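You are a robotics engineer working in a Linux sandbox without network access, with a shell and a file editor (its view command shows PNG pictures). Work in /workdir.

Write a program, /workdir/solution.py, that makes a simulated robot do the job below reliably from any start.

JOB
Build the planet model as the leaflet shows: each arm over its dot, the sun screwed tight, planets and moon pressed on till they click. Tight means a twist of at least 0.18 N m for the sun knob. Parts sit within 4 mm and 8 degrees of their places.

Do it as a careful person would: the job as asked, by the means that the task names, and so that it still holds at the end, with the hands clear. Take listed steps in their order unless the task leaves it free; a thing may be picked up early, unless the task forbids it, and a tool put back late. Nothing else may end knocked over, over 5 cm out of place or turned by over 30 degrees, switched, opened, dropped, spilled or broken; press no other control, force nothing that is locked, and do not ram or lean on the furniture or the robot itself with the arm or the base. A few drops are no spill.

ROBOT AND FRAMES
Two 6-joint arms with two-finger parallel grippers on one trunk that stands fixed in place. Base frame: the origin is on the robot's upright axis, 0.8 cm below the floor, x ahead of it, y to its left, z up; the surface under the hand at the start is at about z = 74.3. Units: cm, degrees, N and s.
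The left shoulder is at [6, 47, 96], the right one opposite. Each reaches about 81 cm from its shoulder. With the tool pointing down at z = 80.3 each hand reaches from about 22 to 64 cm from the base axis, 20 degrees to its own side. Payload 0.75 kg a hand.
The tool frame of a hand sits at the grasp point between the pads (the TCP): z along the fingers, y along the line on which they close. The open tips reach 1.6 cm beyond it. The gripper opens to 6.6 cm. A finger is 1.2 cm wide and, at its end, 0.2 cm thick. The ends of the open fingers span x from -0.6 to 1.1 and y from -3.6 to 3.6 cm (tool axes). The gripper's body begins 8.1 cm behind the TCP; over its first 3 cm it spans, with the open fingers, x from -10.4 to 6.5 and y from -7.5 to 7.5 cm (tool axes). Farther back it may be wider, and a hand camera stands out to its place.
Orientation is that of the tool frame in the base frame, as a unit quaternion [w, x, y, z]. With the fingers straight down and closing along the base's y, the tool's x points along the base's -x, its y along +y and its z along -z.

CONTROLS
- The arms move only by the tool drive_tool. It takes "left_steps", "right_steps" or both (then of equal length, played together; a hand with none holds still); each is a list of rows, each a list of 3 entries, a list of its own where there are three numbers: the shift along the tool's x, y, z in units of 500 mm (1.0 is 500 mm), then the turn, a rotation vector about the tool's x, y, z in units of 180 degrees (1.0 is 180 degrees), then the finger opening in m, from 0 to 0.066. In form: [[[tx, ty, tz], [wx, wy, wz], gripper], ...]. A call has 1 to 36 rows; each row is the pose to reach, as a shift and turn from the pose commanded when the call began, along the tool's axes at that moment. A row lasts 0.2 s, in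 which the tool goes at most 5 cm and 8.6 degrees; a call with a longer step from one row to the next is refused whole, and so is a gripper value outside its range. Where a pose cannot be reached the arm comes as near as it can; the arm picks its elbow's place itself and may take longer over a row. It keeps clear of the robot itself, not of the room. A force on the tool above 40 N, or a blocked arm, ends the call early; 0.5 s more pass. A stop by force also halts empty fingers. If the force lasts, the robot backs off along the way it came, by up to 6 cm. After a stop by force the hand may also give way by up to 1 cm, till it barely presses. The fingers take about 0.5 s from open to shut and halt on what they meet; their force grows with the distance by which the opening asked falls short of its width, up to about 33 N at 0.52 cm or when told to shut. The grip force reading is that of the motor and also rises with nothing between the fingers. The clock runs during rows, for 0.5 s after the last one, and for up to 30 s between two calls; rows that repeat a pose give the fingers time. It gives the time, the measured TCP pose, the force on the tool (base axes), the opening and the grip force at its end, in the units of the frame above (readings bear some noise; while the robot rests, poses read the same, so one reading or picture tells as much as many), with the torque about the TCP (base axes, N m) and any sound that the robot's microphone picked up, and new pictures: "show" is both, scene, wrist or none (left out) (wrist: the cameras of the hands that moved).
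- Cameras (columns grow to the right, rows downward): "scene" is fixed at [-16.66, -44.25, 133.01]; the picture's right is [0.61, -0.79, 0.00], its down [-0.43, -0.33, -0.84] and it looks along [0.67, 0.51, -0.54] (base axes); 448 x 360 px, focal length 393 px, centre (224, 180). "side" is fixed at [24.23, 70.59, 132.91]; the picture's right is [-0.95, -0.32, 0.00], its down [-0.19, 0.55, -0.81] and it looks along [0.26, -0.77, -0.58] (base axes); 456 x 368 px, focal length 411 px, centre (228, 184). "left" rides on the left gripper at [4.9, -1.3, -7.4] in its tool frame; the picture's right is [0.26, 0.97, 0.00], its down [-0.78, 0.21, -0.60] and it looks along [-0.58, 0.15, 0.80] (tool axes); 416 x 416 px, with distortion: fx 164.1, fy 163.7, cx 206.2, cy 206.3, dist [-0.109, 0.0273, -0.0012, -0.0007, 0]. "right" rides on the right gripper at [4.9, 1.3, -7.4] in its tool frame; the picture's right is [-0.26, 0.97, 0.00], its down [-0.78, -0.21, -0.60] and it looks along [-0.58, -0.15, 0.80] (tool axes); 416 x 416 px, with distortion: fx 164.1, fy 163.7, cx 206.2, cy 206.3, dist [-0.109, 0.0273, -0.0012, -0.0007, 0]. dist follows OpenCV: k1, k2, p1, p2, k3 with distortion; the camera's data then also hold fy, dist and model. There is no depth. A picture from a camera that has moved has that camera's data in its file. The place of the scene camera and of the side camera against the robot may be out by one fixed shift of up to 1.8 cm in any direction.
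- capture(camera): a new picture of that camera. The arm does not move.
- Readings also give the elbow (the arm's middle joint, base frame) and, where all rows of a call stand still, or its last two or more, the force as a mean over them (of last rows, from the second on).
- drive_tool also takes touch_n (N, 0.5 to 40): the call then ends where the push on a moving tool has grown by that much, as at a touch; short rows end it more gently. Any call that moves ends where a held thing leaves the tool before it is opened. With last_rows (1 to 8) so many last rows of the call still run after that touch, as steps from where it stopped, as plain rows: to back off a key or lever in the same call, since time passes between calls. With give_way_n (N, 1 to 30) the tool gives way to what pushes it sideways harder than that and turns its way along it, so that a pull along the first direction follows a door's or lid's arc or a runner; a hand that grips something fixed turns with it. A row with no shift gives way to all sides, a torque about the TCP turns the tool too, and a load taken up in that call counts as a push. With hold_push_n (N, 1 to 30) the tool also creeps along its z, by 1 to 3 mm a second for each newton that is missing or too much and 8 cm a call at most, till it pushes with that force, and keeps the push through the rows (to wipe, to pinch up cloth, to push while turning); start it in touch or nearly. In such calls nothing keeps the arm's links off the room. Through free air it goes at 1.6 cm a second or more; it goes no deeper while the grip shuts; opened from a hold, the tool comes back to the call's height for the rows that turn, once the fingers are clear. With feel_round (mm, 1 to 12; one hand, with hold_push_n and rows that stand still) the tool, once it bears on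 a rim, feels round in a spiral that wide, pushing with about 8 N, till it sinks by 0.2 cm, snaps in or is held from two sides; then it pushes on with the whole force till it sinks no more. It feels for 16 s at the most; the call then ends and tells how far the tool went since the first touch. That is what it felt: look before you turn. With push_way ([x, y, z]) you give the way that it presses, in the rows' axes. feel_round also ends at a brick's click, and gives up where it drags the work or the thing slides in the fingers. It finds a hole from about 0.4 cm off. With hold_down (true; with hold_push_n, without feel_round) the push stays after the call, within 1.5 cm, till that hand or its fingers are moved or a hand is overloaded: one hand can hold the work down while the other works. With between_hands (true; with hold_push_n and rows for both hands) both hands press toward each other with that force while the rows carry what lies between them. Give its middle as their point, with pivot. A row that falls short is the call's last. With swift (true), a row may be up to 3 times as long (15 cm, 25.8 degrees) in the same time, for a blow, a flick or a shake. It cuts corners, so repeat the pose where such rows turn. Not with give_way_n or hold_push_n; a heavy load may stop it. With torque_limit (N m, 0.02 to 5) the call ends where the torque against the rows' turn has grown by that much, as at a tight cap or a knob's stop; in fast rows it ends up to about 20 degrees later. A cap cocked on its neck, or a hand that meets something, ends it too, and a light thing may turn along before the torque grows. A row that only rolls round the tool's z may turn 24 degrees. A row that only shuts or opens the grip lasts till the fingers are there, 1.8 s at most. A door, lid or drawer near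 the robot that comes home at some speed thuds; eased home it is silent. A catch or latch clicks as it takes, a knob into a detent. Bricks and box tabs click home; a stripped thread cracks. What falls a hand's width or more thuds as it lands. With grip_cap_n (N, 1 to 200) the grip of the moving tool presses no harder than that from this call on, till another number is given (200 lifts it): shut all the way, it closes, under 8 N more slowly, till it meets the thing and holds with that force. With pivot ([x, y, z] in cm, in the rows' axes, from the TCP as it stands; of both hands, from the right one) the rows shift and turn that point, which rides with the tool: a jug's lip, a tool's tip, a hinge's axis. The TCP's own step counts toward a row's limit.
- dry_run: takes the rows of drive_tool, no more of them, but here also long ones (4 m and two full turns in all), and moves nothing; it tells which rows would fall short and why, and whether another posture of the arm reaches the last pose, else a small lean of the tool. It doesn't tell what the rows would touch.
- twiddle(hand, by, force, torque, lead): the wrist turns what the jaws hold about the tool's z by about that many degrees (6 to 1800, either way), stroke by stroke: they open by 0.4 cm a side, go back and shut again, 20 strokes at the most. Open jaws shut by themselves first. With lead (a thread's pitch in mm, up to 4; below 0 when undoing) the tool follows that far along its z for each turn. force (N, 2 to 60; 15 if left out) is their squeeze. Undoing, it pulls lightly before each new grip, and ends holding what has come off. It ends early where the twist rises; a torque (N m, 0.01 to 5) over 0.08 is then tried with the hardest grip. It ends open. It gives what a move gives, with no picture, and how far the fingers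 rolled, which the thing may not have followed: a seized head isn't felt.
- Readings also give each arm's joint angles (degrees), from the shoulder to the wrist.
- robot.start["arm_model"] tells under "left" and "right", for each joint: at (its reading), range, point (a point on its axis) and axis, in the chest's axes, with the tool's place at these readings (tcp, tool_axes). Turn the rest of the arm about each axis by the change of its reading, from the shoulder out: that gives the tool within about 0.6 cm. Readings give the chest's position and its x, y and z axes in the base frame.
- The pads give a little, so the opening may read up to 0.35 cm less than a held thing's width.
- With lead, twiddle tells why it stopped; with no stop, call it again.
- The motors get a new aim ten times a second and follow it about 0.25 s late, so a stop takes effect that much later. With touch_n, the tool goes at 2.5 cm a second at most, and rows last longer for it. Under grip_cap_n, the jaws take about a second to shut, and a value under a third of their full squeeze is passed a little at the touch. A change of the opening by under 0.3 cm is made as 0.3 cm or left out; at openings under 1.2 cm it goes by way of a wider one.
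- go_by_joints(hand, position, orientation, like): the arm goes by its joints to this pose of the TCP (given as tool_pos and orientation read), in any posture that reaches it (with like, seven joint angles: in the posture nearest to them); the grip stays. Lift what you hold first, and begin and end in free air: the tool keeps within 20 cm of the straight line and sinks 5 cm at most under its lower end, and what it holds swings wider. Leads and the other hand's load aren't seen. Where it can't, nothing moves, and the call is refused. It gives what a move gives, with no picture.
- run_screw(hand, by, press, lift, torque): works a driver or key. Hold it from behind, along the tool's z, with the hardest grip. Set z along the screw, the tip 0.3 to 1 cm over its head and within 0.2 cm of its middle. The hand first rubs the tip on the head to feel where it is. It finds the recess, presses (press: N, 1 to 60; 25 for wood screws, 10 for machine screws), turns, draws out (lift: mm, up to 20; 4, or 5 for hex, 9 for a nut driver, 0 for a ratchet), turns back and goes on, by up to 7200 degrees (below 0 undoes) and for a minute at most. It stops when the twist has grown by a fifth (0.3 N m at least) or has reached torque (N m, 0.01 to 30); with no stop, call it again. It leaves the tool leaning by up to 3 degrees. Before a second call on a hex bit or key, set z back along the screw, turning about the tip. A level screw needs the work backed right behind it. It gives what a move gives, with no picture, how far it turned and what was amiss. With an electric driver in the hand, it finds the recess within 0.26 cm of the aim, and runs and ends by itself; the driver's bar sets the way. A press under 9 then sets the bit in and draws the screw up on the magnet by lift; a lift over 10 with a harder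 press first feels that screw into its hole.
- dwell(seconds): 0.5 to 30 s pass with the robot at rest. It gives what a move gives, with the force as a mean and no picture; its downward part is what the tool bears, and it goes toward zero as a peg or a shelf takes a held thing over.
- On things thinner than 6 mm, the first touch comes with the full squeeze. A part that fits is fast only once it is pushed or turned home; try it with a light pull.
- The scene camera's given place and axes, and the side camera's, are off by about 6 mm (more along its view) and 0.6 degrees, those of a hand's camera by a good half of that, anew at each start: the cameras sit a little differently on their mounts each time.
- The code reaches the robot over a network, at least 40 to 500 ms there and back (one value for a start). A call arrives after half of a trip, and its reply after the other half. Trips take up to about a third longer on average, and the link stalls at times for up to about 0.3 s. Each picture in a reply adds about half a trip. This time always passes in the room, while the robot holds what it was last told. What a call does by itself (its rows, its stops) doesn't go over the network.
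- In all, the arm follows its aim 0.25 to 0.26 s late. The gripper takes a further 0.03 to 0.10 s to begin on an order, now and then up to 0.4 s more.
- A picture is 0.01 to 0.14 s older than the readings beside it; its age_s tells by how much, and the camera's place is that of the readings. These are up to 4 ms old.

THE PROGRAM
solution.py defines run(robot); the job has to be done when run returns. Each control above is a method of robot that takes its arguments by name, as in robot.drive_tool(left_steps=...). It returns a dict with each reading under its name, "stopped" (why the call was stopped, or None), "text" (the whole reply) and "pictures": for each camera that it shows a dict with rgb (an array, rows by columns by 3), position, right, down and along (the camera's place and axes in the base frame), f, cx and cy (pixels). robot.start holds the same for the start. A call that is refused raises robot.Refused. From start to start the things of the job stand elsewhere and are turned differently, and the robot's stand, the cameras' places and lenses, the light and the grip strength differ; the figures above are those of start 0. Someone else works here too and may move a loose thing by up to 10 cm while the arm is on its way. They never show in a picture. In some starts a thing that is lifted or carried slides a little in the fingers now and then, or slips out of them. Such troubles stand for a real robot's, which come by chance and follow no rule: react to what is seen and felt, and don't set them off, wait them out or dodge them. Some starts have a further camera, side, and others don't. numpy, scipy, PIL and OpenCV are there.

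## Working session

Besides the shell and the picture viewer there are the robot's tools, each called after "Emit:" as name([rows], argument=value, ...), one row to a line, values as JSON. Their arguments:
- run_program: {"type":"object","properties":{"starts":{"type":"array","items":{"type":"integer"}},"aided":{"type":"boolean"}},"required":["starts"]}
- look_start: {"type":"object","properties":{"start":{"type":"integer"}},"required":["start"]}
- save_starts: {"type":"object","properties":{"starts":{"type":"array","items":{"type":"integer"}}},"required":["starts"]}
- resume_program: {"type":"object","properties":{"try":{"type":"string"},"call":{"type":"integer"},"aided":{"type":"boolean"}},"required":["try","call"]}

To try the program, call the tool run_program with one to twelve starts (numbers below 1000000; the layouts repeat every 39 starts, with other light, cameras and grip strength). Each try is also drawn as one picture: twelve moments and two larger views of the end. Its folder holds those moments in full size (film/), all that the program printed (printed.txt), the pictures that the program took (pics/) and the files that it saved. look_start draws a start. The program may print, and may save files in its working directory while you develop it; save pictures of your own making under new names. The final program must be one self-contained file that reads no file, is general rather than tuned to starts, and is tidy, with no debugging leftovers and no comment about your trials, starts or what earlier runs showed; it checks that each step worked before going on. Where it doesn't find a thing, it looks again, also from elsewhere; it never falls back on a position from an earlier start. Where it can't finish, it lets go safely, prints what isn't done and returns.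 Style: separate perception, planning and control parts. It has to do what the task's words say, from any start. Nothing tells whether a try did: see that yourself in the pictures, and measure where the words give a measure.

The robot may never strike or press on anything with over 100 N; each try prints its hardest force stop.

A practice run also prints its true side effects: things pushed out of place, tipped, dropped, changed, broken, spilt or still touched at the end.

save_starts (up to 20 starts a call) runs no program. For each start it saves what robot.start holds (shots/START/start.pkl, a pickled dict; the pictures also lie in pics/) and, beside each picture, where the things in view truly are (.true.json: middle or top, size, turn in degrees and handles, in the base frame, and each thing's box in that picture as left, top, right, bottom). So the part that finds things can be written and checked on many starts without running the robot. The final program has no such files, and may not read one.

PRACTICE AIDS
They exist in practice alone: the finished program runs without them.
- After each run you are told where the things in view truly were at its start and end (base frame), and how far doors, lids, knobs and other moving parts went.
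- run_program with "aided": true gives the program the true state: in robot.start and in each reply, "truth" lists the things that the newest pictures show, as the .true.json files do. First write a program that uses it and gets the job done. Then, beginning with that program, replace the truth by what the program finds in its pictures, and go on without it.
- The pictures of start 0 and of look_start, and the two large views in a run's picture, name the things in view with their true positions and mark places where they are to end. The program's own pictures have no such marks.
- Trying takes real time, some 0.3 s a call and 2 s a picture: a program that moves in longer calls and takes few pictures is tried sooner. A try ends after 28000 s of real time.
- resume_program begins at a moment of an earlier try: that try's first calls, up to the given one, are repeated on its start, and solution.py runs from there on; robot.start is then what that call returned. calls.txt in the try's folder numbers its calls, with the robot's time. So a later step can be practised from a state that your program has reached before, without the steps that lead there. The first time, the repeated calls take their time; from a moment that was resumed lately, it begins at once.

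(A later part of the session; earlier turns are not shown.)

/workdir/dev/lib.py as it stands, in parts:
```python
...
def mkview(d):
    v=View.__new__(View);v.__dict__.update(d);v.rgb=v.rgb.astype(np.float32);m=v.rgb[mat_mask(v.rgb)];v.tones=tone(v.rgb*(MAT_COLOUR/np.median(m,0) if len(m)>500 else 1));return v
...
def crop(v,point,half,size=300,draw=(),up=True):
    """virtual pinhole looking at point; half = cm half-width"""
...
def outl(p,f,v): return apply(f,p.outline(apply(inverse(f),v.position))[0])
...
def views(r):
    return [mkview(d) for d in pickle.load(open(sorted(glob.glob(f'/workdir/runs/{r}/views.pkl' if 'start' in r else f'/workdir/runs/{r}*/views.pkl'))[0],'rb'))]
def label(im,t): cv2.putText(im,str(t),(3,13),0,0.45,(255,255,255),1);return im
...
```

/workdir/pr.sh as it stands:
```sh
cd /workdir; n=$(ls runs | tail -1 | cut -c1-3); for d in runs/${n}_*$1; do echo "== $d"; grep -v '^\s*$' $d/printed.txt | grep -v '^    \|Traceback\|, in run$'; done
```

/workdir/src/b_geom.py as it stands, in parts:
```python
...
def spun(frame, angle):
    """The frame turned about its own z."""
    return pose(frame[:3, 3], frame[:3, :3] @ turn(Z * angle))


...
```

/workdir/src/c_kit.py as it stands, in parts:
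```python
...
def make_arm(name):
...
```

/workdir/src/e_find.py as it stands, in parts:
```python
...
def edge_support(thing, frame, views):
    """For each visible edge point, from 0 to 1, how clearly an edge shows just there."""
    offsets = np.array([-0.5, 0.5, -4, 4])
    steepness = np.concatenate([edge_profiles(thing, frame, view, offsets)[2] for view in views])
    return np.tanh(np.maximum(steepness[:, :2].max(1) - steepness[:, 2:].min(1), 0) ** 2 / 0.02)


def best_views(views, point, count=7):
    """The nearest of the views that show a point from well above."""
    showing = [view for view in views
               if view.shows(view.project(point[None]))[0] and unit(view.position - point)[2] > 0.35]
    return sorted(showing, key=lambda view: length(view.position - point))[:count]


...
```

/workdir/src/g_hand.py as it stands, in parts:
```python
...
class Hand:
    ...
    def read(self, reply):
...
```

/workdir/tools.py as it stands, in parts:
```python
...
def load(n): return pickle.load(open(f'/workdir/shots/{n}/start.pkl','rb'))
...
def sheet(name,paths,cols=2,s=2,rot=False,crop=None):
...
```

Emit:
run_program(starts=[0,7,11,12,14,16,18,28,30,35], aided=true)

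```text
start 0: the program ran to its end; ended at 1339 s after 864 calls; force stops 0; side effects: none; picture: runs/029_start0/film.png
truly, at the start (base frame, cm): star dial middle [46.3, -3.0, 81.4], turned -95.0 degrees; saturn arm middle [32.8, 21.8, 80.1], turned -95.0 degrees; jupiter arm middle [29.0, -25.8, 79.4], turned -95.0 degrees; mars arm middle [43.3, 30.2, 78.8], turned 160.0 degrees; earth arm middle [35.0, -26.2, 78.1], turned -95.0 degrees; venus arm middle [43.9, 21.3, 77.5], turned -110.0 degrees; mercury arm middle [42.3, -31.0, 76.8], turned 100.0 degrees; spacer collar middle [51.9, 14.7, 75.7], turned 177.0 degrees; saturn ball middle [57.6, 28.4, 76.6], turned -136.0 degrees; jupiter ball middle [56.9, -23.8, 76.9], turned -107.0 degrees; mars ball middle [32.4, 32.2, 76.2], turned -6.0 degrees; earth ball middle [46.0, -19.3, 76.3], turned -1.0 degrees; moon ball middle [42.3, -18.1, 75.9], turned 75.0 degrees; venus ball middle [29.2, 11.1, 76.3], turned -83.0 degrees; mercury ball middle [29.8, -0.4, 76.1], turned -175.0 degrees; sun knob middle [30.5, -13.9, 77.3], turned -95.0 degrees
truly, at the end (base frame, cm): star dial middle [45.9, -3.2, 81.4], turned -95.0 degrees; saturn arm middle [46.4, 2.2, 82.7], turned 84.0 degrees; jupiter arm middle [45.5, -7.7, 83.3], turned -95.0 degrees; mars arm middle [49.3, -1.6, 84.0], turned 25.0 degrees; earth arm middle [41.8, -5.1, 84.6], turned -155.0 degrees; venus arm middle [47.7, -4.5, 85.3], turned -35.0 degrees; mercury arm middle [44.7, -2.3, 85.9], turned 144.0 degrees; spacer collar middle [46.0, -3.1, 86.1], turned -123.0 degrees; saturn ball middle [47.1, 8.3, 88.6], turned -167.0 degrees; jupiter ball middle [45.0, -13.2, 88.8], turned -90.0 degrees; mars ball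 middle [53.5, 0.4, 88.1], turned 69.0 degrees; earth ball middle [39.7, -6.0, 88.3], turned 14.0 degrees; moon ball middle [37.0, -7.3, 87.9], turned 113.0 degrees; venus ball middle [50.1, -6.2, 88.2], turned -103.0 degrees; mercury ball middle [42.9, -1.0, 88.0], turned -143.0 degrees; sun knob middle [45.9, -3.2, 88.8], turned 147.0 degrees

start 7: the program ran to its end; ended at 1324 s after 630 calls; force stops 0; side effects: none; picture: runs/029_start7/film.png
truly, at the start (base frame, cm): star dial middle [48.5, 4.9, 81.4], turned -88.0 degrees; saturn arm middle [32.3, 27.9, 80.0], turned -88.0 degrees; jupiter arm middle [33.3, -22.0, 79.4], turned -68.0 degrees; mars arm middle [29.6, 11.0, 78.8], turned -112.0 degrees; earth arm middle [39.9, -19.4, 78.1], turned -88.0 degrees; venus arm middle [47.9, 31.4, 77.5], turned -88.0 degrees; mercury arm middle [62.5, -11.9, 76.8], turned -97.0 degrees; spacer collar middle [49.6, 22.9, 75.7], turned -110.0 degrees; saturn ball middle [58.4, 30.8, 76.6], turned -144.0 degrees; jupiter ball middle [57.2, -27.4, 76.9], turned 100.0 degrees; mars ball middle [41.1, 35.9, 76.1], turned 34.0 degrees; earth ball middle [50.0, -17.2, 76.3], turned -163.0 degrees; moon ball middle [47.6, -10.1, 75.9], turned 141.0 degrees; venus ball middle [38.3, 31.3, 76.3], turned -46.0 degrees; mercury ball middle [55.0, -22.3, 76.0], turned -153.0 degrees; sun knob middle [46.0, -25.4, 77.3], turned 18.0 degrees
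truly, at the end (base frame, cm): star dial middle [48.4, 4.7, 81.4], turned -89.0 degrees; saturn arm middle [48.3, 10.0, 82.7], turned 91.0 degrees; jupiter arm middle [48.5, 0.1, 83.3], turned -88.0 degrees; mars arm middle [51.6, 6.7, 84.0], turned 32.0 degrees; earth arm middle [44.6, 2.4, 84.6], turned -149.0 degrees; venus arm middle [50.3, 3.6, 85.3], turned -28.0 degrees; mercury arm middle [49.7, 3.9, 85.9], turned -30.0 degrees; spacer collar middle [49.6, 22.9, 75.7], turned -110.0 degrees; saturn ball middle [58.4, 30.8, 76.6], turned -144.0 degrees; jupiter ball middle [57.2, -27.4, 76.9], turned 100.0 degrees; mars ball middle [41.1, 35.9, 76.1], turned 34.0 degrees; earth ball middle [50.0, -17.2, 76.3], turned -163.0 degrees; moon ball middle [47.6, -10.1, 75.9], turned 141.0 degrees; venus ball middle [38.3, 31.3, 76.3], turned -46.0 degrees; mercury ball middle [55.1, -22.3, 76.0], turned -153.0 degrees; sun knob middle [46.1, -25.4, 77.3], turned 18.0 degrees

start 11: the program ran to its end; ended at 1507 s after 1079 calls; force stops 8, the hardest at 42 N; side effects: none; picture: runs/029_start11/film.png
truly, at the start (base frame, cm): star dial middle [50.0, 6.2, 79.9], turned -95.0 degrees; saturn arm middle [36.7, 31.0, 78.6], turned -95.0 degrees; jupiter arm middle [46.5, -14.0, 77.7], turned -87.0 degrees; mars arm middle [43.7, 34.9, 77.3], turned 77.0 degrees; earth arm middle [33.4, 11.2, 76.3], turned 96.0 degrees; venus arm middle [48.7, 31.2, 76.0], turned -95.0 degrees; mercury arm middle [53.3, -21.6, 75.3], turned 106.0 degrees; spacer collar middle [55.7, 30.0, 74.2], turned 128.0 degrees; saturn ball middle [61.5, 24.5, 75.1], turned 160.0 degrees; jupiter ball middle [61.0, -22.4, 75.4], turned 23.0 degrees; mars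 ball middle [49.0, 37.9, 74.7], turned 42.0 degrees; earth ball middle [31.6, -5.4, 74.8], turned -47.0 degrees; moon ball middle [54.9, -29.2, 73.6], turned -102.0 degrees; venus ball middle [55.8, 36.4, 74.8], turned 86.0 degrees; mercury ball middle [41.6, -25.0, 74.5], turned -109.0 degrees; sun knob middle [31.0, 1.5, 75.8], turned -7.0 degrees
truly, at the end (base frame, cm): star dial middle [49.7, 6.2, 79.9], turned -94.0 degrees; saturn arm middle [50.0, 11.6, 81.2], turned 86.0 degrees; jupiter arm middle [49.4, 1.6, 81.8], turned -93.0 degrees; mars arm middle [53.0, 8.0, 82.5], turned 28.0 degrees; earth arm middle [45.7, 4.2, 83.1], turned -153.0 degrees; venus arm middle [51.5, 5.0, 83.8], turned -33.0 degrees; mercury arm middle [48.4, 7.0, 84.4], turned 147.0 degrees; spacer collar middle [49.7, 6.2, 84.6], turned 68.0 degrees; saturn ball middle [61.6, 24.5, 75.1], turned 160.0 degrees; jupiter ball middle [61.1, -22.4, 75.4], turned 23.0 degrees; mars ball middle [57.1, 10.1, 86.7], turned -31.0 degrees; earth ball middle [31.6, -5.5, 74.8], turned -47.0 degrees; moon ball middle [40.9, 1.8, 86.3], turned -103.0 degrees; venus ball middle [54.0, 3.4, 86.7], turned 42.0 degrees; mercury ball middle [46.5, 8.3, 86.5], turned -72.0 degrees; sun knob middle [49.7, 6.2, 87.3], turned -62.0 degrees

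start 12: the program ran to its end; ended at 1559 s after 1015 calls; force stops 6, the hardest at 40 N; side effects: none; picture: runs/029_start12/film.png
truly, at the start (base frame, cm): star dial middle [48.0, 3.8, 80.0], turned -85.0 degrees; saturn arm middle [31.1, 12.4, 78.4], turned 93.0 degrees; jupiter arm middle [32.3, -20.5, 77.8], turned -63.0 degrees; mars arm middle [35.7, 30.8, 77.4], turned 132.0 degrees; earth arm middle [45.6, -12.5, 76.4], turned -179.0 degrees; venus arm middle [44.5, 31.3, 76.0], turned -77.0 degrees; mercury arm middle [51.0, -20.3, 75.4], turned 139.0 degrees; spacer collar middle [50.9, 31.0, 74.3], turned 91.0 degrees; saturn ball middle [45.7, 23.8, 75.1], turned 11.0 degrees; jupiter ball middle [59.3, -12.4, 75.4], turned -65.0 degrees; mars ball middle [52.8, 20.4, 74.7], turned 172.0 degrees; earth ball middle [63.6, -28.0, 74.9], turned -176.0 degrees; moon ball middle [58.5, -23.1, 74.5], turned 172.0 degrees; venus ball middle [27.2, 34.3, 74.8], turned -8.0 degrees; mercury ball middle [39.4, -29.4, 74.6], turned -96.0 degrees; sun knob middle [32.3, -10.3, 75.8], turned 25.0 degrees
truly, at the end (base frame, cm): star dial middle [47.4, 4.0, 80.0], turned -84.0 degrees; saturn arm middle [47.0, 9.4, 81.3], turned 95.0 degrees; jupiter arm middle [47.9, -0.5, 81.9], turned -85.0 degrees; mars arm middle [50.6, 6.2, 82.5], turned 35.0 degrees; earth arm middle [43.8, 1.5, 83.2], turned -145.0 degrees; venus arm middle [49.4, 3.1, 83.8], turned -25.0 degrees; mercury arm middle [46.1, 4.7, 84.5], turned 154.0 degrees; spacer collar middle [47.5, 4.0, 84.6], turned 15.0 degrees; saturn ball middle [46.4, 15.6, 87.1], turned -3.0 degrees; jupiter ball middle [48.4, -5.9, 87.4], turned -50.0 degrees; mars ball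 middle [54.4, 8.8, 86.7], turned -154.0 degrees; earth ball middle [41.9, 0.2, 86.8], turned -144.0 degrees; moon ball middle [39.4, -1.5, 86.4], turned -161.0 degrees; venus ball middle [52.1, 1.8, 86.7], turned -159.0 degrees; mercury ball middle [44.0, 5.7, 86.5], turned -19.0 degrees; sun knob middle [47.4, 4.0, 87.4], turned -25.0 degrees

start 14: the program ran to its end; ended at 1589 s after 1011 calls; force stops 0; side effects: none; picture: runs/029_start14/film.png
truly, at the start (base frame, cm): star dial middle [48.2, -0.1, 81.2], turned -91.0 degrees; saturn arm middle [33.0, 23.6, 79.8], turned -91.0 degrees; jupiter arm middle [32.5, -24.1, 79.2], turned -91.0 degrees; mars arm middle [39.0, 24.7, 78.6], turned -91.0 degrees; earth arm middle [38.5, -24.0, 77.9], turned -91.0 degrees; venus arm middle [47.3, 18.3, 77.3], turned -125.0 degrees; mercury arm middle [51.2, -32.7, 76.6], turned 175.0 degrees; spacer collar middle [46.8, 33.0, 75.5], turned 124.0 degrees; saturn ball middle [57.8, 31.1, 76.3], turned 52.0 degrees; jupiter ball middle [53.2, -23.5, 76.7], turned -113.0 degrees; mars ball middle [56.1, 24.4, 75.9], turned 74.0 degrees; earth ball middle [68.5, -28.9, 75.0], turned 32.0 degrees; moon ball middle [44.1, -28.6, 75.7], turned -78.0 degrees; venus ball middle [38.0, 16.1, 76.0], turned 71.0 degrees; mercury ball middle [30.4, -6.1, 75.8], turned 19.0 degrees; sun knob middle [33.3, -12.1, 77.0], turned -91.0 degrees
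truly, at the end (base frame, cm): star dial middle [47.8, 0.4, 81.2], turned -89.0 degrees; saturn arm middle [47.7, 5.8, 82.5], turned 91.0 degrees; jupiter arm middle [47.8, -4.2, 83.1], turned -89.0 degrees; mars arm middle [51.0, 2.4, 83.8], turned 32.0 degrees; earth arm middle [43.9, -1.9, 84.4], turned -149.0 degrees; venus arm middle [49.7, -0.7, 85.0], turned -29.0 degrees; mercury arm middle [46.5, 1.1, 85.7], turned 151.0 degrees; spacer collar middle [47.8, 0.4, 85.8], turned 33.0 degrees; saturn ball middle [47.6, 12.0, 88.4], turned 14.0 degrees; jupiter ball middle [47.9, -9.6, 88.6], turned -108.0 degrees; mars ball middle [54.9, 4.8, 87.9], turned 31.0 degrees; earth ball middle [41.9, -3.1, 88.0], turned 14.0 degrees; moon ball middle [39.4, -4.7, 87.6], turned -95.0 degrees; venus ball middle [52.3, -2.1, 88.0], turned 116.0 degrees; mercury ball middle [44.4, 2.2, 87.7], turned 51.0 degrees; sun knob middle [47.8, 0.4, 88.6], turned 145.0 degrees

start 16: the program ran to its end; ended at 2232 s after 1219 calls; force stops 0; side effects: none; picture: runs/029_start16/film.png
truly, at the start (base frame, cm): star dial middle [51.2, 0.6, 81.1], turned -87.0 degrees; saturn arm middle [34.6, 23.3, 79.8], turned -87.0 degrees; jupiter arm middle [35.8, -27.4, 78.9], turned -102.0 degrees; mars arm middle [40.5, 24.8, 78.5], turned -87.0 degrees; earth arm middle [44.9, -25.7, 77.5], turned 107.0 degrees; venus arm middle [54.0, 20.1, 77.2], turned 103.0 degrees; mercury arm middle [54.6, -16.6, 76.5], turned -37.0 degrees; spacer collar middle [30.8, 10.5, 75.1], turned 72.0 degrees; saturn ball middle [54.4, 30.6, 76.3], turned -137.0 degrees; jupiter ball middle [55.4, -31.0, 76.6], turned 41.0 degrees; mars ball middle [43.7, 34.0, 75.9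], turned 66.0 degrees; earth ball middle [36.1, -5.3, 76.0], turned 2.0 degrees; moon ball middle [65.5, -32.3, 75.6], turned -158.0 degrees; venus ball middle [32.5, -1.8, 76.0], turned 28.0 degrees; mercury ball middle [65.3, -18.2, 75.8], turned 159.0 degrees; sun knob middle [37.1, -12.4, 77.0], turned -87.0 degrees
truly, at the end (base frame, cm): star dial middle [51.5, 0.0, 81.1], turned -86.0 degrees; saturn arm middle [51.1, 5.3, 82.4], turned 94.0 degrees; jupiter arm middle [51.8, -4.6, 83.0], turned -86.0 degrees; mars arm middle [54.6, 2.1, 83.7], turned 34.0 degrees; earth arm middle [47.7, -2.5, 84.3], turned -146.0 degrees; venus arm middle [53.4, -1.0, 85.0], turned -26.0 degrees; mercury arm middle [50.1, 0.6, 85.6], turned 153.0 degrees; spacer collar middle [51.5, -0.1, 85.8], turned 43.0 degrees; saturn ball middle [50.7, 11.5, 88.3], turned 155.0 degrees; jupiter ball middle [52.1, -10.0, 88.5], turned 87.0 degrees; mars ball middle [58.4, 4.6, 87.8], turned -45.0 degrees; earth ball middle [45.8, -3.8, 88.0], turned -10.0 degrees; moon ball middle [43.3, -5.5, 87.6], turned -110.0 degrees; venus ball middle [56.1, -2.4, 87.9], turned 1.0 degrees; mercury ball middle [48.1, 1.7, 87.7], turned 166.0 degrees; sun knob middle [51.5, 0.0, 88.5], turned -141.0 degrees

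start 18: the program ran to its end; ended at 1655 s after 920 calls; force stops 0; side effects: none; picture: runs/029_start18/film.png
truly, at the start (base frame, cm): star dial middle [50.0, 6.6, 80.4], turned -88.0 degrees; saturn arm middle [33.6, 29.6, 79.0], turned -88.0 degrees; jupiter arm middle [35.5, -15.3, 78.2], turned 90.0 degrees; mars arm middle [47.4, 34.5, 77.8], turned 61.0 degrees; earth arm middle [50.4, -19.8, 76.8], turned -173.0 degrees; venus arm middle [32.2, 1.7, 76.5], turned -139.0 degrees; mercury arm middle [50.0, -25.9, 75.8], turned -2.0 degrees; spacer collar middle [31.6, 18.2, 74.7], turned 132.0 degrees; saturn ball middle [57.0, 33.8, 75.5], turned -176.0 degrees; jupiter ball middle [65.4, -19.9, 75.8], turned 82.0 degrees; mars ball middle [56.2, 39.8, 75.1], turned 62.0 degrees; earth ball middle [61.9, -24.7, 75.3], turned 13.0 degrees; moon ball middle [30.4, -6.1, 73.9], turned -70.0 degrees; venus ball middle [38.2, 29.8, 75.2], turned -16.0 degrees; mercury ball middle [55.2, -24.5, 75.0], turned 34.0 degrees; sun knob middle [43.0, -10.7, 76.2], turned 121.0 degrees
truly, at the end (base frame, cm): star dial middle [50.0, 6.7, 80.4], turned -89.0 degrees; saturn arm middle [49.9, 12.1, 81.7], turned 91.0 degrees; jupiter arm middle [50.0, 2.2, 82.3], turned -89.0 degrees; mars arm middle [53.3, 8.7, 82.9], turned 30.0 degrees; earth arm middle [46.2, 4.4, 83.6], turned -149.0 degrees; venus arm middle [51.9, 5.7, 84.2], turned -29.0 degrees; mercury arm middle [48.7, 7.5, 84.9], turned 151.0 degrees; spacer collar middle [50.0, 6.7, 85.0], turned 53.0 degrees; saturn ball middle [49.8, 18.3, 87.5], turned 168.0 degrees; jupiter ball middle [65.4, -19.9, 75.8], turned 82.0 degrees; mars ball middle [57.3, 11.0, 87.1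], turned 77.0 degrees; earth ball middle [44.2, 3.2, 87.2], turned 44.0 degrees; moon ball middle [41.6, 1.7, 86.9], turned -116.0 degrees; venus ball middle [54.5, 4.2, 87.2], turned -151.0 degrees; mercury ball middle [46.7, 8.6, 86.9], turned 106.0 degrees; sun knob middle [50.0, 6.7, 87.8], turned 76.0 degrees

start 28: the program ran to its end; ended at 1320 s after 809 calls; force stops 0; side effects: none; picture: runs/029_start28/film.png
truly, at the start (base frame, cm): star dial middle [55.5, -1.3, 80.9], turned -92.0 degrees; saturn arm middle [41.1, 22.9, 79.5], turned -92.0 degrees; jupiter arm middle [39.1, -24.7, 78.8], turned -92.0 degrees; mars arm middle [46.1, 18.8, 78.3], turned -98.0 degrees; earth arm middle [45.1, -24.9, 77.5], turned -92.0 degrees; venus arm middle [53.2, 21.9, 76.9], turned 61.0 degrees; mercury arm middle [51.1, -23.6, 76.3], turned -92.0 degrees; spacer collar middle [46.4, 32.4, 75.1], turned -74.0 degrees; saturn ball middle [52.5, 31.1, 76.0], turned -174.0 degrees; jupiter ball middle [50.3, -34.0, 76.3], turned -93.0 degrees; mars ball middle [61.0, 27.6, 75.6], turned -161.0 degrees; earth ball middle [64.1, -31.6, 75.7], turned 131.0 degrees; moon ball middle [56.9, -16.8, 75.4], turned -37.0 degrees; venus ball middle [62.2, 16.7, 75.7], turned -45.0 degrees; mercury ball middle [39.4, -14.3, 75.5], turned -130.0 degrees; sun knob middle [37.2, 9.1, 76.7], turned -143.0 degrees
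truly, at the end (base frame, cm): star dial middle [55.0, -1.8, 80.9], turned -90.0 degrees; saturn arm middle [55.1, 3.6, 82.1], turned 89.0 degrees; jupiter arm middle [54.9, -6.3, 82.8], turned -91.0 degrees; mars arm middle [58.3, 0.1, 83.4], turned 29.0 degrees; earth arm middle [51.1, -3.9, 84.1], turned -151.0 degrees; venus arm middle [56.8, -2.9, 84.7], turned -31.0 degrees; mercury arm middle [53.7, -1.0, 85.3], turned 148.0 degrees; spacer collar middle [55.0, -1.8, 85.5], turned -145.0 degrees; saturn ball middle [52.5, 31.1, 76.0], turned -174.0 degrees; jupiter ball middle [50.3, -34.0, 76.3], turned -93.0 degrees; mars ball middle [62.3, 2.3, 87.5], turned -128.0 degrees; earth ball middle [64.1, -31.5, 75.7], turned 131.0 degrees; moon ball middle [56.9, -16.8, 75.4], turned -37.0 degrees; venus ball middle [59.5, -4.4, 87.6], turned -114.0 degrees; mercury ball middle [51.8, 0.2, 87.4], turned 159.0 degrees; sun knob middle [55.0, -1.8, 88.3], turned 140.0 degrees

start 30: the program ran to its end; ended at 1703 s after 860 calls; force stops 0; side effects: none; picture: runs/029_start30/film.png
truly, at the start (base frame, cm): star dial middle [46.4, 4.1, 80.6], turned -88.0 degrees; saturn arm middle [30.3, 27.1, 79.2], turned -88.0 degrees; jupiter arm middle [31.7, -23.1, 78.6], turned -85.0 degrees; mars arm middle [36.2, 28.5, 78.0], turned -88.0 degrees; earth arm middle [28.8, 7.4, 77.0], turned 90.0 degrees; venus arm middle [47.3, 23.5, 76.7], turned 126.0 degrees; mercury arm middle [44.5, -23.1, 76.0], turned -47.0 degrees; spacer collar middle [47.8, 35.8, 74.9], turned 23.0 degrees; saturn ball middle [55.9, 21.9, 75.7], turned 67.0 degrees; jupiter ball middle [51.2, -20.8, 76.0], turned 51.0 degrees; mars ball middle [41.4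, 19.8, 75.3], turned -53.0 degrees; earth ball middle [26.4, -8.8, 74.7], turned -114.0 degrees; moon ball middle [49.5, -12.9, 75.1], turned -99.0 degrees; venus ball middle [41.4, 34.9, 75.4], turned 75.0 degrees; mercury ball middle [67.0, -14.8, 74.2], turned -31.0 degrees; sun knob middle [37.6, -15.6, 76.4], turned 177.0 degrees
truly, at the end (base frame, cm): star dial middle [46.1, 3.9, 80.6], turned -86.0 degrees; saturn arm middle [45.7, 9.2, 81.9], turned 94.0 degrees; jupiter arm middle [46.4, -0.7, 82.5], turned -86.0 degrees; mars arm middle [49.2, 6.0, 83.1], turned 33.0 degrees; earth arm middle [42.3, 1.4, 83.8], turned -147.0 degrees; venus arm middle [48.0, 2.9, 84.4], turned -26.0 degrees; mercury arm middle [44.8, 4.5, 85.1], turned 153.0 degrees; spacer collar middle [46.1, 3.9, 85.2], turned -78.0 degrees; saturn ball middle [45.3, 15.4, 87.8], turned 54.0 degrees; jupiter ball middle [46.7, -6.1, 88.0], turned 82.0 degrees; mars ball middle [53.1, 8.5, 87.3], turned -35.0 degrees; earth ball middle [40.4, 0.1, 87.4], turned 112.0 degrees; moon ball middle [37.9, -1.5, 87.0], turned -72.0 degrees; venus ball middle [50.7, 1.5, 87.4], turned -14.0 degrees; mercury ball middle [42.7, 5.6, 87.1], turned -28.0 degrees; sun knob middle [46.1, 3.9, 88.0], turned 171.0 degrees

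start 35: the program ran to its end; ended at 2191 s after 1275 calls; force stops 0; side effects: none; picture: runs/029_start35/film.png
truly, at the start (base frame, cm): star dial middle [51.0, 3.4, 79.8], turned -93.0 degrees; saturn arm middle [37.0, 27.8, 78.5], turned -93.0 degrees; jupiter arm middle [34.2, -19.8, 77.8], turned -93.0 degrees; mars arm middle [43.2, 24.9, 77.2], turned 93.0 degrees; earth arm middle [40.2, -20.1, 76.5], turned -93.0 degrees; venus arm middle [55.2, 36.8, 75.9], turned 11.0 degrees; mercury arm middle [52.7, -18.3, 75.2], turned -153.0 degrees; spacer collar middle [48.2, 34.8, 74.1], turned -3.0 degrees; saturn ball middle [53.6, 27.8, 75.0], turned 105.0 degrees; jupiter ball middle [66.1, -26.5, 74.2], turned -110.0 degrees; mars ball middle [64.3, 33.6, 74.6], turned 152.0 degrees; earth ball middle [45.4, -18.9, 74.7], turned -81.0 degrees; moon ball middle [65.3, -29.3, 73.5], turned -59.0 degrees; venus ball middle [41.8, 37.6, 74.7], turned -28.0 degrees; mercury ball middle [63.5, -17.8, 74.5], turned 38.0 degrees; sun knob middle [31.8, -4.5, 75.7], turned -109.0 degrees
truly, at the end (base frame, cm): star dial middle [50.8, 3.3, 79.8], turned -93.0 degrees; saturn arm middle [51.1, 8.6, 81.1], turned 87.0 degrees; jupiter arm middle [50.5, -1.3, 81.7], turned -94.0 degrees; mars arm middle [54.2, 5.0, 82.4], turned 27.0 degrees; earth arm middle [46.8, 1.3, 83.0], turned -153.0 degrees; venus arm middle [52.6, 2.1, 83.7], turned -33.0 degrees; mercury arm middle [49.6, 4.1, 84.3], turned 147.0 degrees; spacer collar middle [50.8, 3.3, 84.5], turned -83.0 degrees; saturn ball middle [51.5, 14.8, 87.0], turned 90.0 degrees; jupiter ball middle [50.1, -6.7, 87.2], turned 133.0 degrees; mars ball middle [58.3, 7.1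, 86.5], turned 135.0 degrees; earth ball middle [44.8, 0.2, 86.7], turned 13.0 degrees; moon ball middle [42.1, -1.1, 86.3], turned 21.0 degrees; venus ball middle [55.2, 0.4, 86.6], turned -146.0 degrees; mercury ball middle [47.7, 5.4, 86.4], turned 107.0 degrees; sun knob middle [50.8, 3.3, 87.2], turned -170.0 degrees
```

```bash
cd /workdir; sh pr.sh | grep -v '^  \|checkpoint\|True\|^real' | cut -c1-130 | uniq -c | sed 's/  */ /g'; cat tmp/u9.txt | grep '\[' | cut -c1-170; wc -l tmp/u9.txt
```

```text
 1 == runs/029_start0
 1 The planet model is built.
 1 == runs/029_start11
 1 mercury arm right lean 22 yb -120 cost 2.0 False 183.2
 1 mercury ball right lean 30 yb -90 cost 0.9 False 945.3
 1 Setback: the moon ball does not click
 1 Setback: stopped in row 1 (right hand): the force on the tool passed its limit at 40 N (the readings are from after the stop); the
 1 Setback: the moon ball does not click
 1 Setback: stopped in row 1 (right hand): the force on the tool passed its limit at 40 N (the readings are from after the stop); the
 1 Setback: stopped in row 1 (left hand): the force on the tool passed its limit at 42 N (the readings are from after the stop); the 
 1 Setback: the moon ball does not click
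 2 Setback: stopped in row 1 (left hand): the force on the tool passed its limit at 40 N (the readings are from after the stop); the 
 2 Setback: the moon ball does not click
 1 Setback: stopped in row 1 (left hand): the force on the tool passed its limit at 42 N (the readings are from after the stop); the 
 1 Setback: stopped in row 1 (left hand): the force on the tool passed its limit at 40 N (the readings are from after the stop); the 
 1 Setback: the moon ball does not click
 1 Setback: stopped in row 1 (left hand): the force on the tool passed its limit at 40 N (the readings are from after the stop); the 
 5 Setback: the moon ball does not click
 1 Stopped: the moon ball could not be fitted
 1 Not done: moon ball, earth ball, saturn ball, jupiter ball
 1 == runs/029_start12
 1 mercury arm right lean 35 yb -120 cost 3.6 False 292.1
 1 Setback: the sun knob is not where it was
 1 Setback: stopped in row 1 (left hand): the force on the tool passed its limit at 40 N (the readings are from after the stop); the 
 4 Setback: stopped in row 1 (right hand): the force on the tool passed its limit at 40 N (the readings are from after the stop); the
 1 Setback: the moon ball does not click
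 1 Setback: stopped in row 1 (right hand): the force on the tool passed its limit at 40 N (the readings are from after the stop); the
 1 The planet model is built.
 1 == runs/029_start14
 1 Setback: a place is out of the right hand's reach
 1 earth ball right lean -36 yb -89 cost 1.1 False 1219.5
 1 Setback: the saturn ball is not where it was
 1 saturn ball left lean -9 yb -167 cost 0.7 False 1398.7
 1 The planet model is built.
 1 == runs/029_start16
 1 venus arm left lean 30 yb 90 cost 3.3 False 338.9
 1 mercury arm right lean -45 yb 120 cost 7.4 False 394.2
 5 Setback: the spacer collar is not where it was
 1 spacer collar left lean 30 yb -90 cost 0.9 False 888.4
 2 Setback: the mars ball does not click
 1 Setback: the saturn ball is not where it was
 1 saturn ball left lean -11 yb -130 cost 1.1 False 2017.7
 1 The planet model is built.
 1 == runs/029_start18
 1 mercury arm right lean 35 yb -120 cost 2.8 False 360.9
 1 mercury ball right lean 30 yb -90 cost 1.0 False 1124.1
 1 moon ball right lean 45 yb 99 cost 4.5 False 1366.0
 20 Setback: no free way for the right hand
 1 Stopped: the jupiter ball could not be fitted
 1 Not done: jupiter ball
 1 == runs/029_start28
 1 mars arm left lean 35 yb -60 cost 2.7 False 142.0
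 1 mercury arm right lean 35 yb -60 cost 2.3 False 317.1
 1 Setback: the mercury arm is not where it was
 1 mercury arm right lean 0 yb 60 cost 4.7 False 400.3
 1 venus ball left lean 30 yb -90 cost 0.9 False 1056.3
 1 Setback: the venus ball does not click
 20 Setback: no free way for the right hand
 1 Stopped: the moon ball could not be fitted
 1 Not done: moon ball, earth ball, saturn ball, jupiter ball
 1 == runs/029_start30
 1 mercury arm right lean -35 yb 60 cost 5.5 False 243.0
 1 Setback: the mercury ball is not where it was
 1 mercury ball right lean 33 yb 99 cost 4.7 False 1142.0
 1 The planet model is built.
 1 == runs/029_start35
 1 mercury arm right lean 30 yb 90 cost 3.7 False 288.1
 1 mercury ball right lean 35 yb -90 cost 1.3 False 1054.0
 1 Setback: the moon ball is not where it was
 1 moon ball right lean 61 yb -16 cost 4.3 False 1436.5
 1 moon ball right lean -55 yb -104 cost 2.1 False 1498.1
 1 Setback: the moon ball does not go over its pin
 1 moon ball right lean 30 yb -90 cost 0.7 False 1612.6
 1 jupiter ball right lean 56 yb -106 cost 1.2 False 1887.1
 1 jupiter ball right lean -15 yb -2 cost 0.7 False 1958.8
 1 Setback: the jupiter ball is not where it was
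 1 jupiter ball right lean -52 yb 122 cost 2.1 False 2073.1
 1 The planet model is built.
 1 == runs/029_start7
 1 mercury arm right lean 35 yb -120 cost 3.5 False 275.0
 20 Setback: no free way for the left hand
 1 Stopped: the spacer collar could not be fitted
 1 Not done: spacer collar, sun knob, venus ball, mercury ball, mars ball, moon ball, earth ball, saturn ball, jupiter ball
15 l35c r35 l33>r-30 r30 l30>l35c r-30>l40c l35 r35 l35/l25 [r]/r40 l35/r25 r30>l40/l40 r30>l-45/l40 l30^r35/r25 r30>l35/l25 67s
39 tmp/u9.txt
```

```bash
cd /workdir; sed -n '/^mercury arm right/,/no free/p' runs/029_start7/printed.txt | cut -c1-170| sed 's/  */ /g' | grep -v '  at \|closed'; for s in 11 12; do sed -n '/^moon ball/,$p' runs/029_start$s/printed.txt | grep -v '  fit\|  at \|closed' | cut -c1-100| sed 's/  */ /g' | head -23; done; python3 - <<'E'
import pickle
for s in (11,12):
    L=pickle.load(open(f'/workdir/runs/029_start{s}/log.pkl','rb'))
    print([(i,n,r.get('heard')) for i,(n,k,r) in enumerate(L) if not isinstance(r,str) and (r.get('heard') or 'heard' in r['text'])])
E
grep -h 'checkpoint moon' runs/029_start1[12]/printed.txt | tr '\n' ' '
```

```text
mercury arm right lean 35 yb -120 cost 3.5 False 275.0
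 fit 56 True [ 0.02 0.01 0. -0.05 -0.1 -3.94]
 fit 57 True [-0. 0. 0.01 -0.03 -0.29 -0.22]
 fit 58 True [ 0.05 -0.07 0.02 -0.12 -0.58 0.59]
 at [ 0.01 0.01 0.01 0.03 -0.05 0.03] [18.4 11.3 -7.3]
 hold 59 True [-0.07 -0.01 0.01 0.22 0.02 -0.28] 2.64 ([62.0, -11.8, 83.0], -111.0, 2, [81.2, 84.8])
 hold 60 True [ 0. -0.01 0. 0.03 -0.07 -2.1 ] 2.62 ([38.7, -16.5, 81.7], -77.0, 4, [79.8, 83.7])
 hold 61 True [-0.01 -0.01 0.01 -0.05 0.12 -1.31] 2.62 ([38.7, -16.6, 77.1], -75.0, 3, [75.2, 79.0])
 put ([39.0, -16.3, 76.8], -74.0, 0, [75.1, 78.5])
mercury arm left lean 35 yb 90 cost 5.8 True 313.3
 fit 63 True [ 0.02 0.08 0.01 -0.12 0.1 2.76]
 fit 64 True [ 0. 0.01 0.02 -0.26 0.15 0.28]
 fit 65 True [ 0. 0. 0.03 -0.37 0.18 -0.42]
 at [ 0.05 -0.01 -0.02 -0.09 -0.05 0.11] [ 0.9 -3.7 -0.6]
 hold 66 True [ 0.01 -0.01 0.01 -0.09 -0.01 -1.75] 2.91 ([39.1, -16.2, 83.0], -74.0, 0, [81.3, 84.7])
 hold 67 True [ 0. -0. 0.03 -0.22 -0.35 -0.69] 2.91 ([49.7, 4.1, 91.2], -31.0, 1, [89.4, 92.9])
 hold 68 True [ 0.01 -0.01 0.01 -0.11 -0.19 -0.32] 2.91 ([49.6, 3.8, 89.8], -31.0, 1, [88.0, 91.6])
 hold 69 True [-0. 0.01 0.02 -0.19 -0.19 -0.46] 2.91 ([49.6, 3.8, 89.8], -31.0, 1, [88.0, 91.6])
 down 1.0 0 [ 0.01 0.04 -0.01 0.04 0.2 0.05] [ 0.8 -0.4 3.5]
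 down 0.0 0 [ 0.04 0. 0.12 0.03 -0.05 0.07] [-0.1 0. 6.8]
 home [-0. 0.01 0.03 0.15 0.11 0.15] [-2.1 1.5 12.8]
 fit 70 True [-0.01 0.02 0.14 -0.21 -0.18 -1.21]
 end ([49.7, 3.9, 85.9], -30.0, 0, [84.2, 87.6]) ([48.4, 4.7, 81.4], -89.0, 0, [75.1, 87.8]) [-1.92 3.74]
checkpoint spacercollar call 276
 inspect spacer collar (array([-0.02, 0.07, -0.04, -1.94, -0.26, 5.3 ]), np.float64(0.557157047396977), np.float64(1.9569526871988172)) [71, 72, 73, 74] 4 ([49.6, 22.9
spacer collar left lean 35 yb -90 cost 1.9 True 424.1
Setback: no free way for the left hand
moon ball right lean 30 yb -90 cost 3.4 True 1136.3
 hold 168 True [-0.02 0.09 0. 0. 0. 0. ] 1.21 ([55.0, -29.2, 80.0], -103.0, 0, [79.1, 8
 pin [-0.1 0.16 -0. 0. -0. -1.23] merit 0.59 [169, 170]
 hold 171 True [-0.02 -0.01 0. -0. 0. -0. ] 1.21 ([40.7, 2.1, 87.6], -102.0, 0, [86.7, 88.
 hover [ 0.05 -0. 0.88 0.16 0. -0.19]
 dip [ 0.02 -0.05 0.36 -0.24 0.4 -0.36] [-6.8 -7.9 3.7]
 in [-0. 0.03 -0.05 0. 0.29 -0.22] [3.8 2.2 7.9]
 in [-0.01 0.05 -0.08 0.03 0. 0.2 ] [ 4.7 3.5 11.6]
 push 3 [ 0.02 0.06 0.2 0.35 -0.13 -0.07] [ 5.7 6.7 10. ] 0.43
 push 6 [ 0.07 -0.1 0.11 0.16 -0.15 0.19] [ 5.8 6.4 13.5] 0.43
 push 9 [-0. -0.16 0.08 -0.09 0.01 -0.01] [-1.5 -3. 15.2] 0.43
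 push 12 [-0.03 -0.15 0.06 -0.12 -0.05 0.21] [-1.8 -1.7 17.7] 0.43
 push 15 [-0.03 -0.15 0.04 -0.14 -0.07 0.22] [-3.2 -3.7 20.6] 0.43
 push 18 [-0.03 -0.15 0.03 -0.19 -0.14 0.27] [ 4.9 3.5 25.4] 0.43
 push 21 [-0.03 -0.14 0.03 -0.22 -0.27 0.42] [-0.4 0.3 26.6] 0.43
 push 24 [-0.03 -0.14 0.01 -0.23 -0.26 0.41] [-3.6 -2.6 29.4] 0.43
 push 27 [-0.04 -0.16 -0.01 -0.34 -0.11 0.12] [-2.1 -1. 33.7] 0.43
 push 30 [-0.05 -0.16 -0.02 -0.4 -0.16 0.1 ] [-4.5 -3.1 35.5] 0.43
 !! snap None
 end ([40.6, 2.1, 86.3], -105.0, 0, [85.5, 87.2]) ([49.6, 6.2, 79.9], -94.0, 0, [73.6, 86.3])
Setback: the moon ball does not click
checkpoint moonball1 call 741
 push 3 [ 0.07 -0.02 0.07 -0.25 0.23 -0.13] [-3. -4.3 9. ] 0.43
moon ball right lean 30 yb -90 cost 3.3 True 1192.0
 hold 164 True [ 0.02 -0.01 -0. -0. -0. -0. ] 1.21 ([58.5, -23.1, 80.5], 171.0, 1, [79.6, 81
 pin [-0.09 0.05 -0. -0. -0. -0.41] merit 0.55 [165, 166]
 hold 167 True [ 0.01 0. -0. 0. -0. 0. ] 1.21 ([39.4, -1.9, 87.6], -157.0, 1, [86.7, 88
 hover [-0. 0.04 0.91 0.23 -0.28 0.03]
 dip [-0.03 -0.02 0.51 -0.05 0.06 0.02] [-7.3 -8.1 5.3]
 in [ 0.08 0. 0.05 0.04 -0.46 0.18] [3.4 4.1 9.1]
 in [ 0.06 0.01 0.05 0.09 -0.28 -0.03] [-0.2 -1.7 8.2]
 push 3 [ 0.05 -0.15 0.18 0.19 -0.16 -0.2 ] [ 2.7 1.6 12.2] 0.42
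 push 6 [ 0.02 -0.12 0.18 0.2 -0.14 -0.27] [ 1.4 0.8 11.1] 0.42
 push 9 [-0.01 -0.07 0.13 0.32 0.01 -0.29] [ 3.2 3.2 17. ] 0.44
 push 12 [-0.02 -0.07 0.11 0.3 0.03 -0.29] [-1.2 -3.1 18.5] 0.44
 push 15 [-0.02 -0.09 0.1 0.23 0.09 -0.3 ] [ 0.4 0.4 22.8] 0.44
 push 18 [-0.02 -0.09 0.1 0.14 0.17 -0.3 ] [ -7.3 -12.4 23.1] 0.44
 push 21 [-0.03 -0.1 0.09 0.14 0.17 -0.31] [ 1.8 0.9 29.9] 0.44
 push 24 [-0.02 -0.11 0.1 0.22 0.25 -0.36] [ 1.7 0. 33.8] 0.44
 push 27 [-0.02 -0.1 0.09 0.28 0.32 -0.4 ] [-3. -6.9 34.7] 0.44
 !! None stopped in row 1 (right hand): the force on the tool passed its limit at 40 N (the reading
Setback: stopped in row 1 (right hand): the force on the tool passed its limit at 40 N (the readings
checkpoint moonball1 call 751
 push 3 [ 0.01 -0.03 0.2 0.06 0.02 -0.31] [ 2.4 3.8 10.2] 0.41
 push 6 [ 0.01 -0.01 0.16 0.03 -0.11 -0.25] [ 2.7 2.2 14. ] 0.41
 push 9 [-0.02 0.03 0.11 0.18 0.02 -0.28] [-1.2 -1.1 16.4] 0.42
[(551, 'drive_tool', 'snap'), (632, 'drive_tool', 'snap'), (682, 'drive_tool', 'snap'), (740, 'drive_tool', 'snap')]
[(579, 'drive_tool', 'snap'), (647, 'drive_tool', 'snap'), (693, 'drive_tool', 'snap'), (861, 'drive_tool', 'snap'), (913, 'drive_tool', 'snap'), (967, 'drive_tool', 'snap'), (1012, 'drive_tool', 'snap')]
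checkpoint moonball call 684 checkpoint moonball1 call 741 checkpoint moonball2 call 756 checkpoint moonball3 call 779 checkpoint moonball4 call 793 checkpoint moonball5 call 813 checkpoint moonball6 call 836 checkpoint moonball7 call 851 checkpoint moonball8 call 870 checkpoint moonball9 call 891 checkpoint moonball10 call 911 checkpoint moonball11 call 929 checkpoint moonball12 call 946 checkpoint moonball13 call 968 checkpoint moonball14 call 982 checkpoint moonball15 call 1003 checkpoint moonball16 call 1020 checkpoint moonball17 call 1037 checkpoint moonball18 call 1055 checkpoint moonball19 call 1078 checkpoint moonball call 695 checkpoint moonball1 call 751 checkpoint moonball2 call 770 checkpoint moonball3 call 790 checkpoint moonball4 call 809 checkpoint moonball5 call 831 checkpoint moonball6 call 847 
```

```bash
cd /workdir; cat > dev/y6.py <<'E'
import sys,glob,re
for f in sorted(glob.glob(f'/workdir/runs/{sys.argv[1]}*/printed.txt')):
    out='';snap=0;ball=0
    for l in open(f):
        w=re.sub(r'[\[\]]',' ',l).split()
        if not w: continue
        if ' lean ' in l:
            ball=w[1]=='ball' and 'True' in l
            if ball: out+=f' | {w[0][:3]} '
        if not ball: continue
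        if w[0]=='hover': out+='h'
        if w[0]=='!!' and w[1]=='snap': snap=1
        elif w[0]=='push':
            v=list(map(float,w[2:]))
            if w[1]=='3': v0=v
            last=f' {w[1]}N({v[8]:.0f}) d{((v[0]-v0[0])**2+(v[1]-v0[1])**2)**.5:.2f}'
            if snap: out+=last;snap=0
        elif snap: out+=' snap:'+w[0];snap=0
        if l.startswith('Setback') and ('click' in l or 'force' in l): out+=last+'X'
    print(f[-14:-12],out)
E
python3 dev/y6.py 029 | cut -c1-330; cat > /tmp/a.py <<'E'
exec(open('/workdir/dev/lib.py').read())
V=pickle.load(open(f'/workdir/runs/029_start7/views.pkl','rb'));ims=[];p=make_arm('mercury');f=V[56]['poses'][str(p)]
B=best_views([mkview(v) for v in V[:16]],f[:3,3])
for v in B[:6]+[mkview(V[56]),mkview(V[57])]:
    ims.append(label(crop(v,f[:3,3],6,380,[outl(p,f,v)]),v.index))
sheet('a',ims,4,1)
for y in range(0,360,60): print(y,[round(float((edge_support(p,spun(f,y),W)-.4).sum()/50/len(W)),2) for W in (B,[mkview(V[56])],[mkview(V[57])])])
E
python3 /tmp/a.py
```

```text
t0  | ven h 15N(25) d0.08 | mer h 9N(14) d0.17 | mar h snap:in | moo h 9N(15) d0.10 | ear h 12N(18) d0.06 | sat h 12N(19) d0.09 | jup hh snap:in
11  | ven h 6N(13) d0.10 | mer h 3N(11) d0.00 | mar h 18N(27) d0.20 | moo h snap:end 30N(36) d0.23X 27N(36) d0.34X 30N(35) d0.50X 24N(31) d0.33X 24N(34) d0.15X 30N(34) d0.06X 27N(39) d0.07X 27N(33) d0.08X 30N(38) d0.10X 30N(37) d0.08X 27N(32) d0.02X 21N(29) d0.12X 30N(35) d0.07X 24N(33) d0.03X 30N(38) d0.08X 30N(38) d0.50X 30N(3
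12  | ven h snap:in | mer h 24N(30) d0.03X 9N(17) d0.04 | mar h 9N(14) d0.11 | moo h 27N(35) d0.09X 27N(35) d0.05X 24N(33) d0.16X 27N(33) d0.16X 30N(39) d0.17X 21N(34) d0.14X 15N(21) d0.06 | ear h 3N(11) d0.00 | sat hh 9N(18) d0.04 | jup h 6N(13) d0.07
14  | ven h 15N(20) d0.17 | mer h snap:checkpoint | mar h snap:in | moo hh 12N(17) d0.09 | ear h 6N(12) d0.03 | sat hh 6N(12) d0.01 | jup h 9N(15) d0.18
16  | ven h snap:in | mer h 18N(24) d0.14 | mar h 30N(36) d0.27X 30N(37) d0.25X 15N(21) d0.12 | moo h 9N(14) d0.04 | ear h 18N(22) d0.11 | sat h 15N(22) d0.14 | jup hhh 12N(16) d0.13
18  | ven h 6N(11) d0.14 | mer hh snap:in | mar hh 9N(14) d0.03 | moo h snap:in | ear h 12N(19) d0.13 | sat h 12N(17) d0.11
28  | ven h 30N(37) d0.25X 21N(25) d0.13 | mer h snap:in | mar h snap:in
30  | ven h 21N(23) d0.13 | mer h snap:in | mar h 15N(20) d0.19 | moo h 6N(12) d0.06 | ear h snap:in | sat h 3N(11) d0.00 | jup h 9N(15) d0.07
35  | ven h 6N(12) d0.08 | mer h 12N(18) d0.15 | mar h 15N(19) d0.10 | moo hhhh | moo hhhh | moo h 15N(21) d0.12 | ear hh 9N(15) d0.09 | sat h 12N(20) d0.05 | jup h 6N(12) d0.05
t7 
0 [0.5, 0.49, 0.47]
60 [0.29, 0.53, 0.55]
120 [0.28, 0.34, 0.32]
180 [0.64, 0.74, 0.62]
240 [0.32, 0.6, 0.57]
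300 [0.27, 0.32, 0.34]
```

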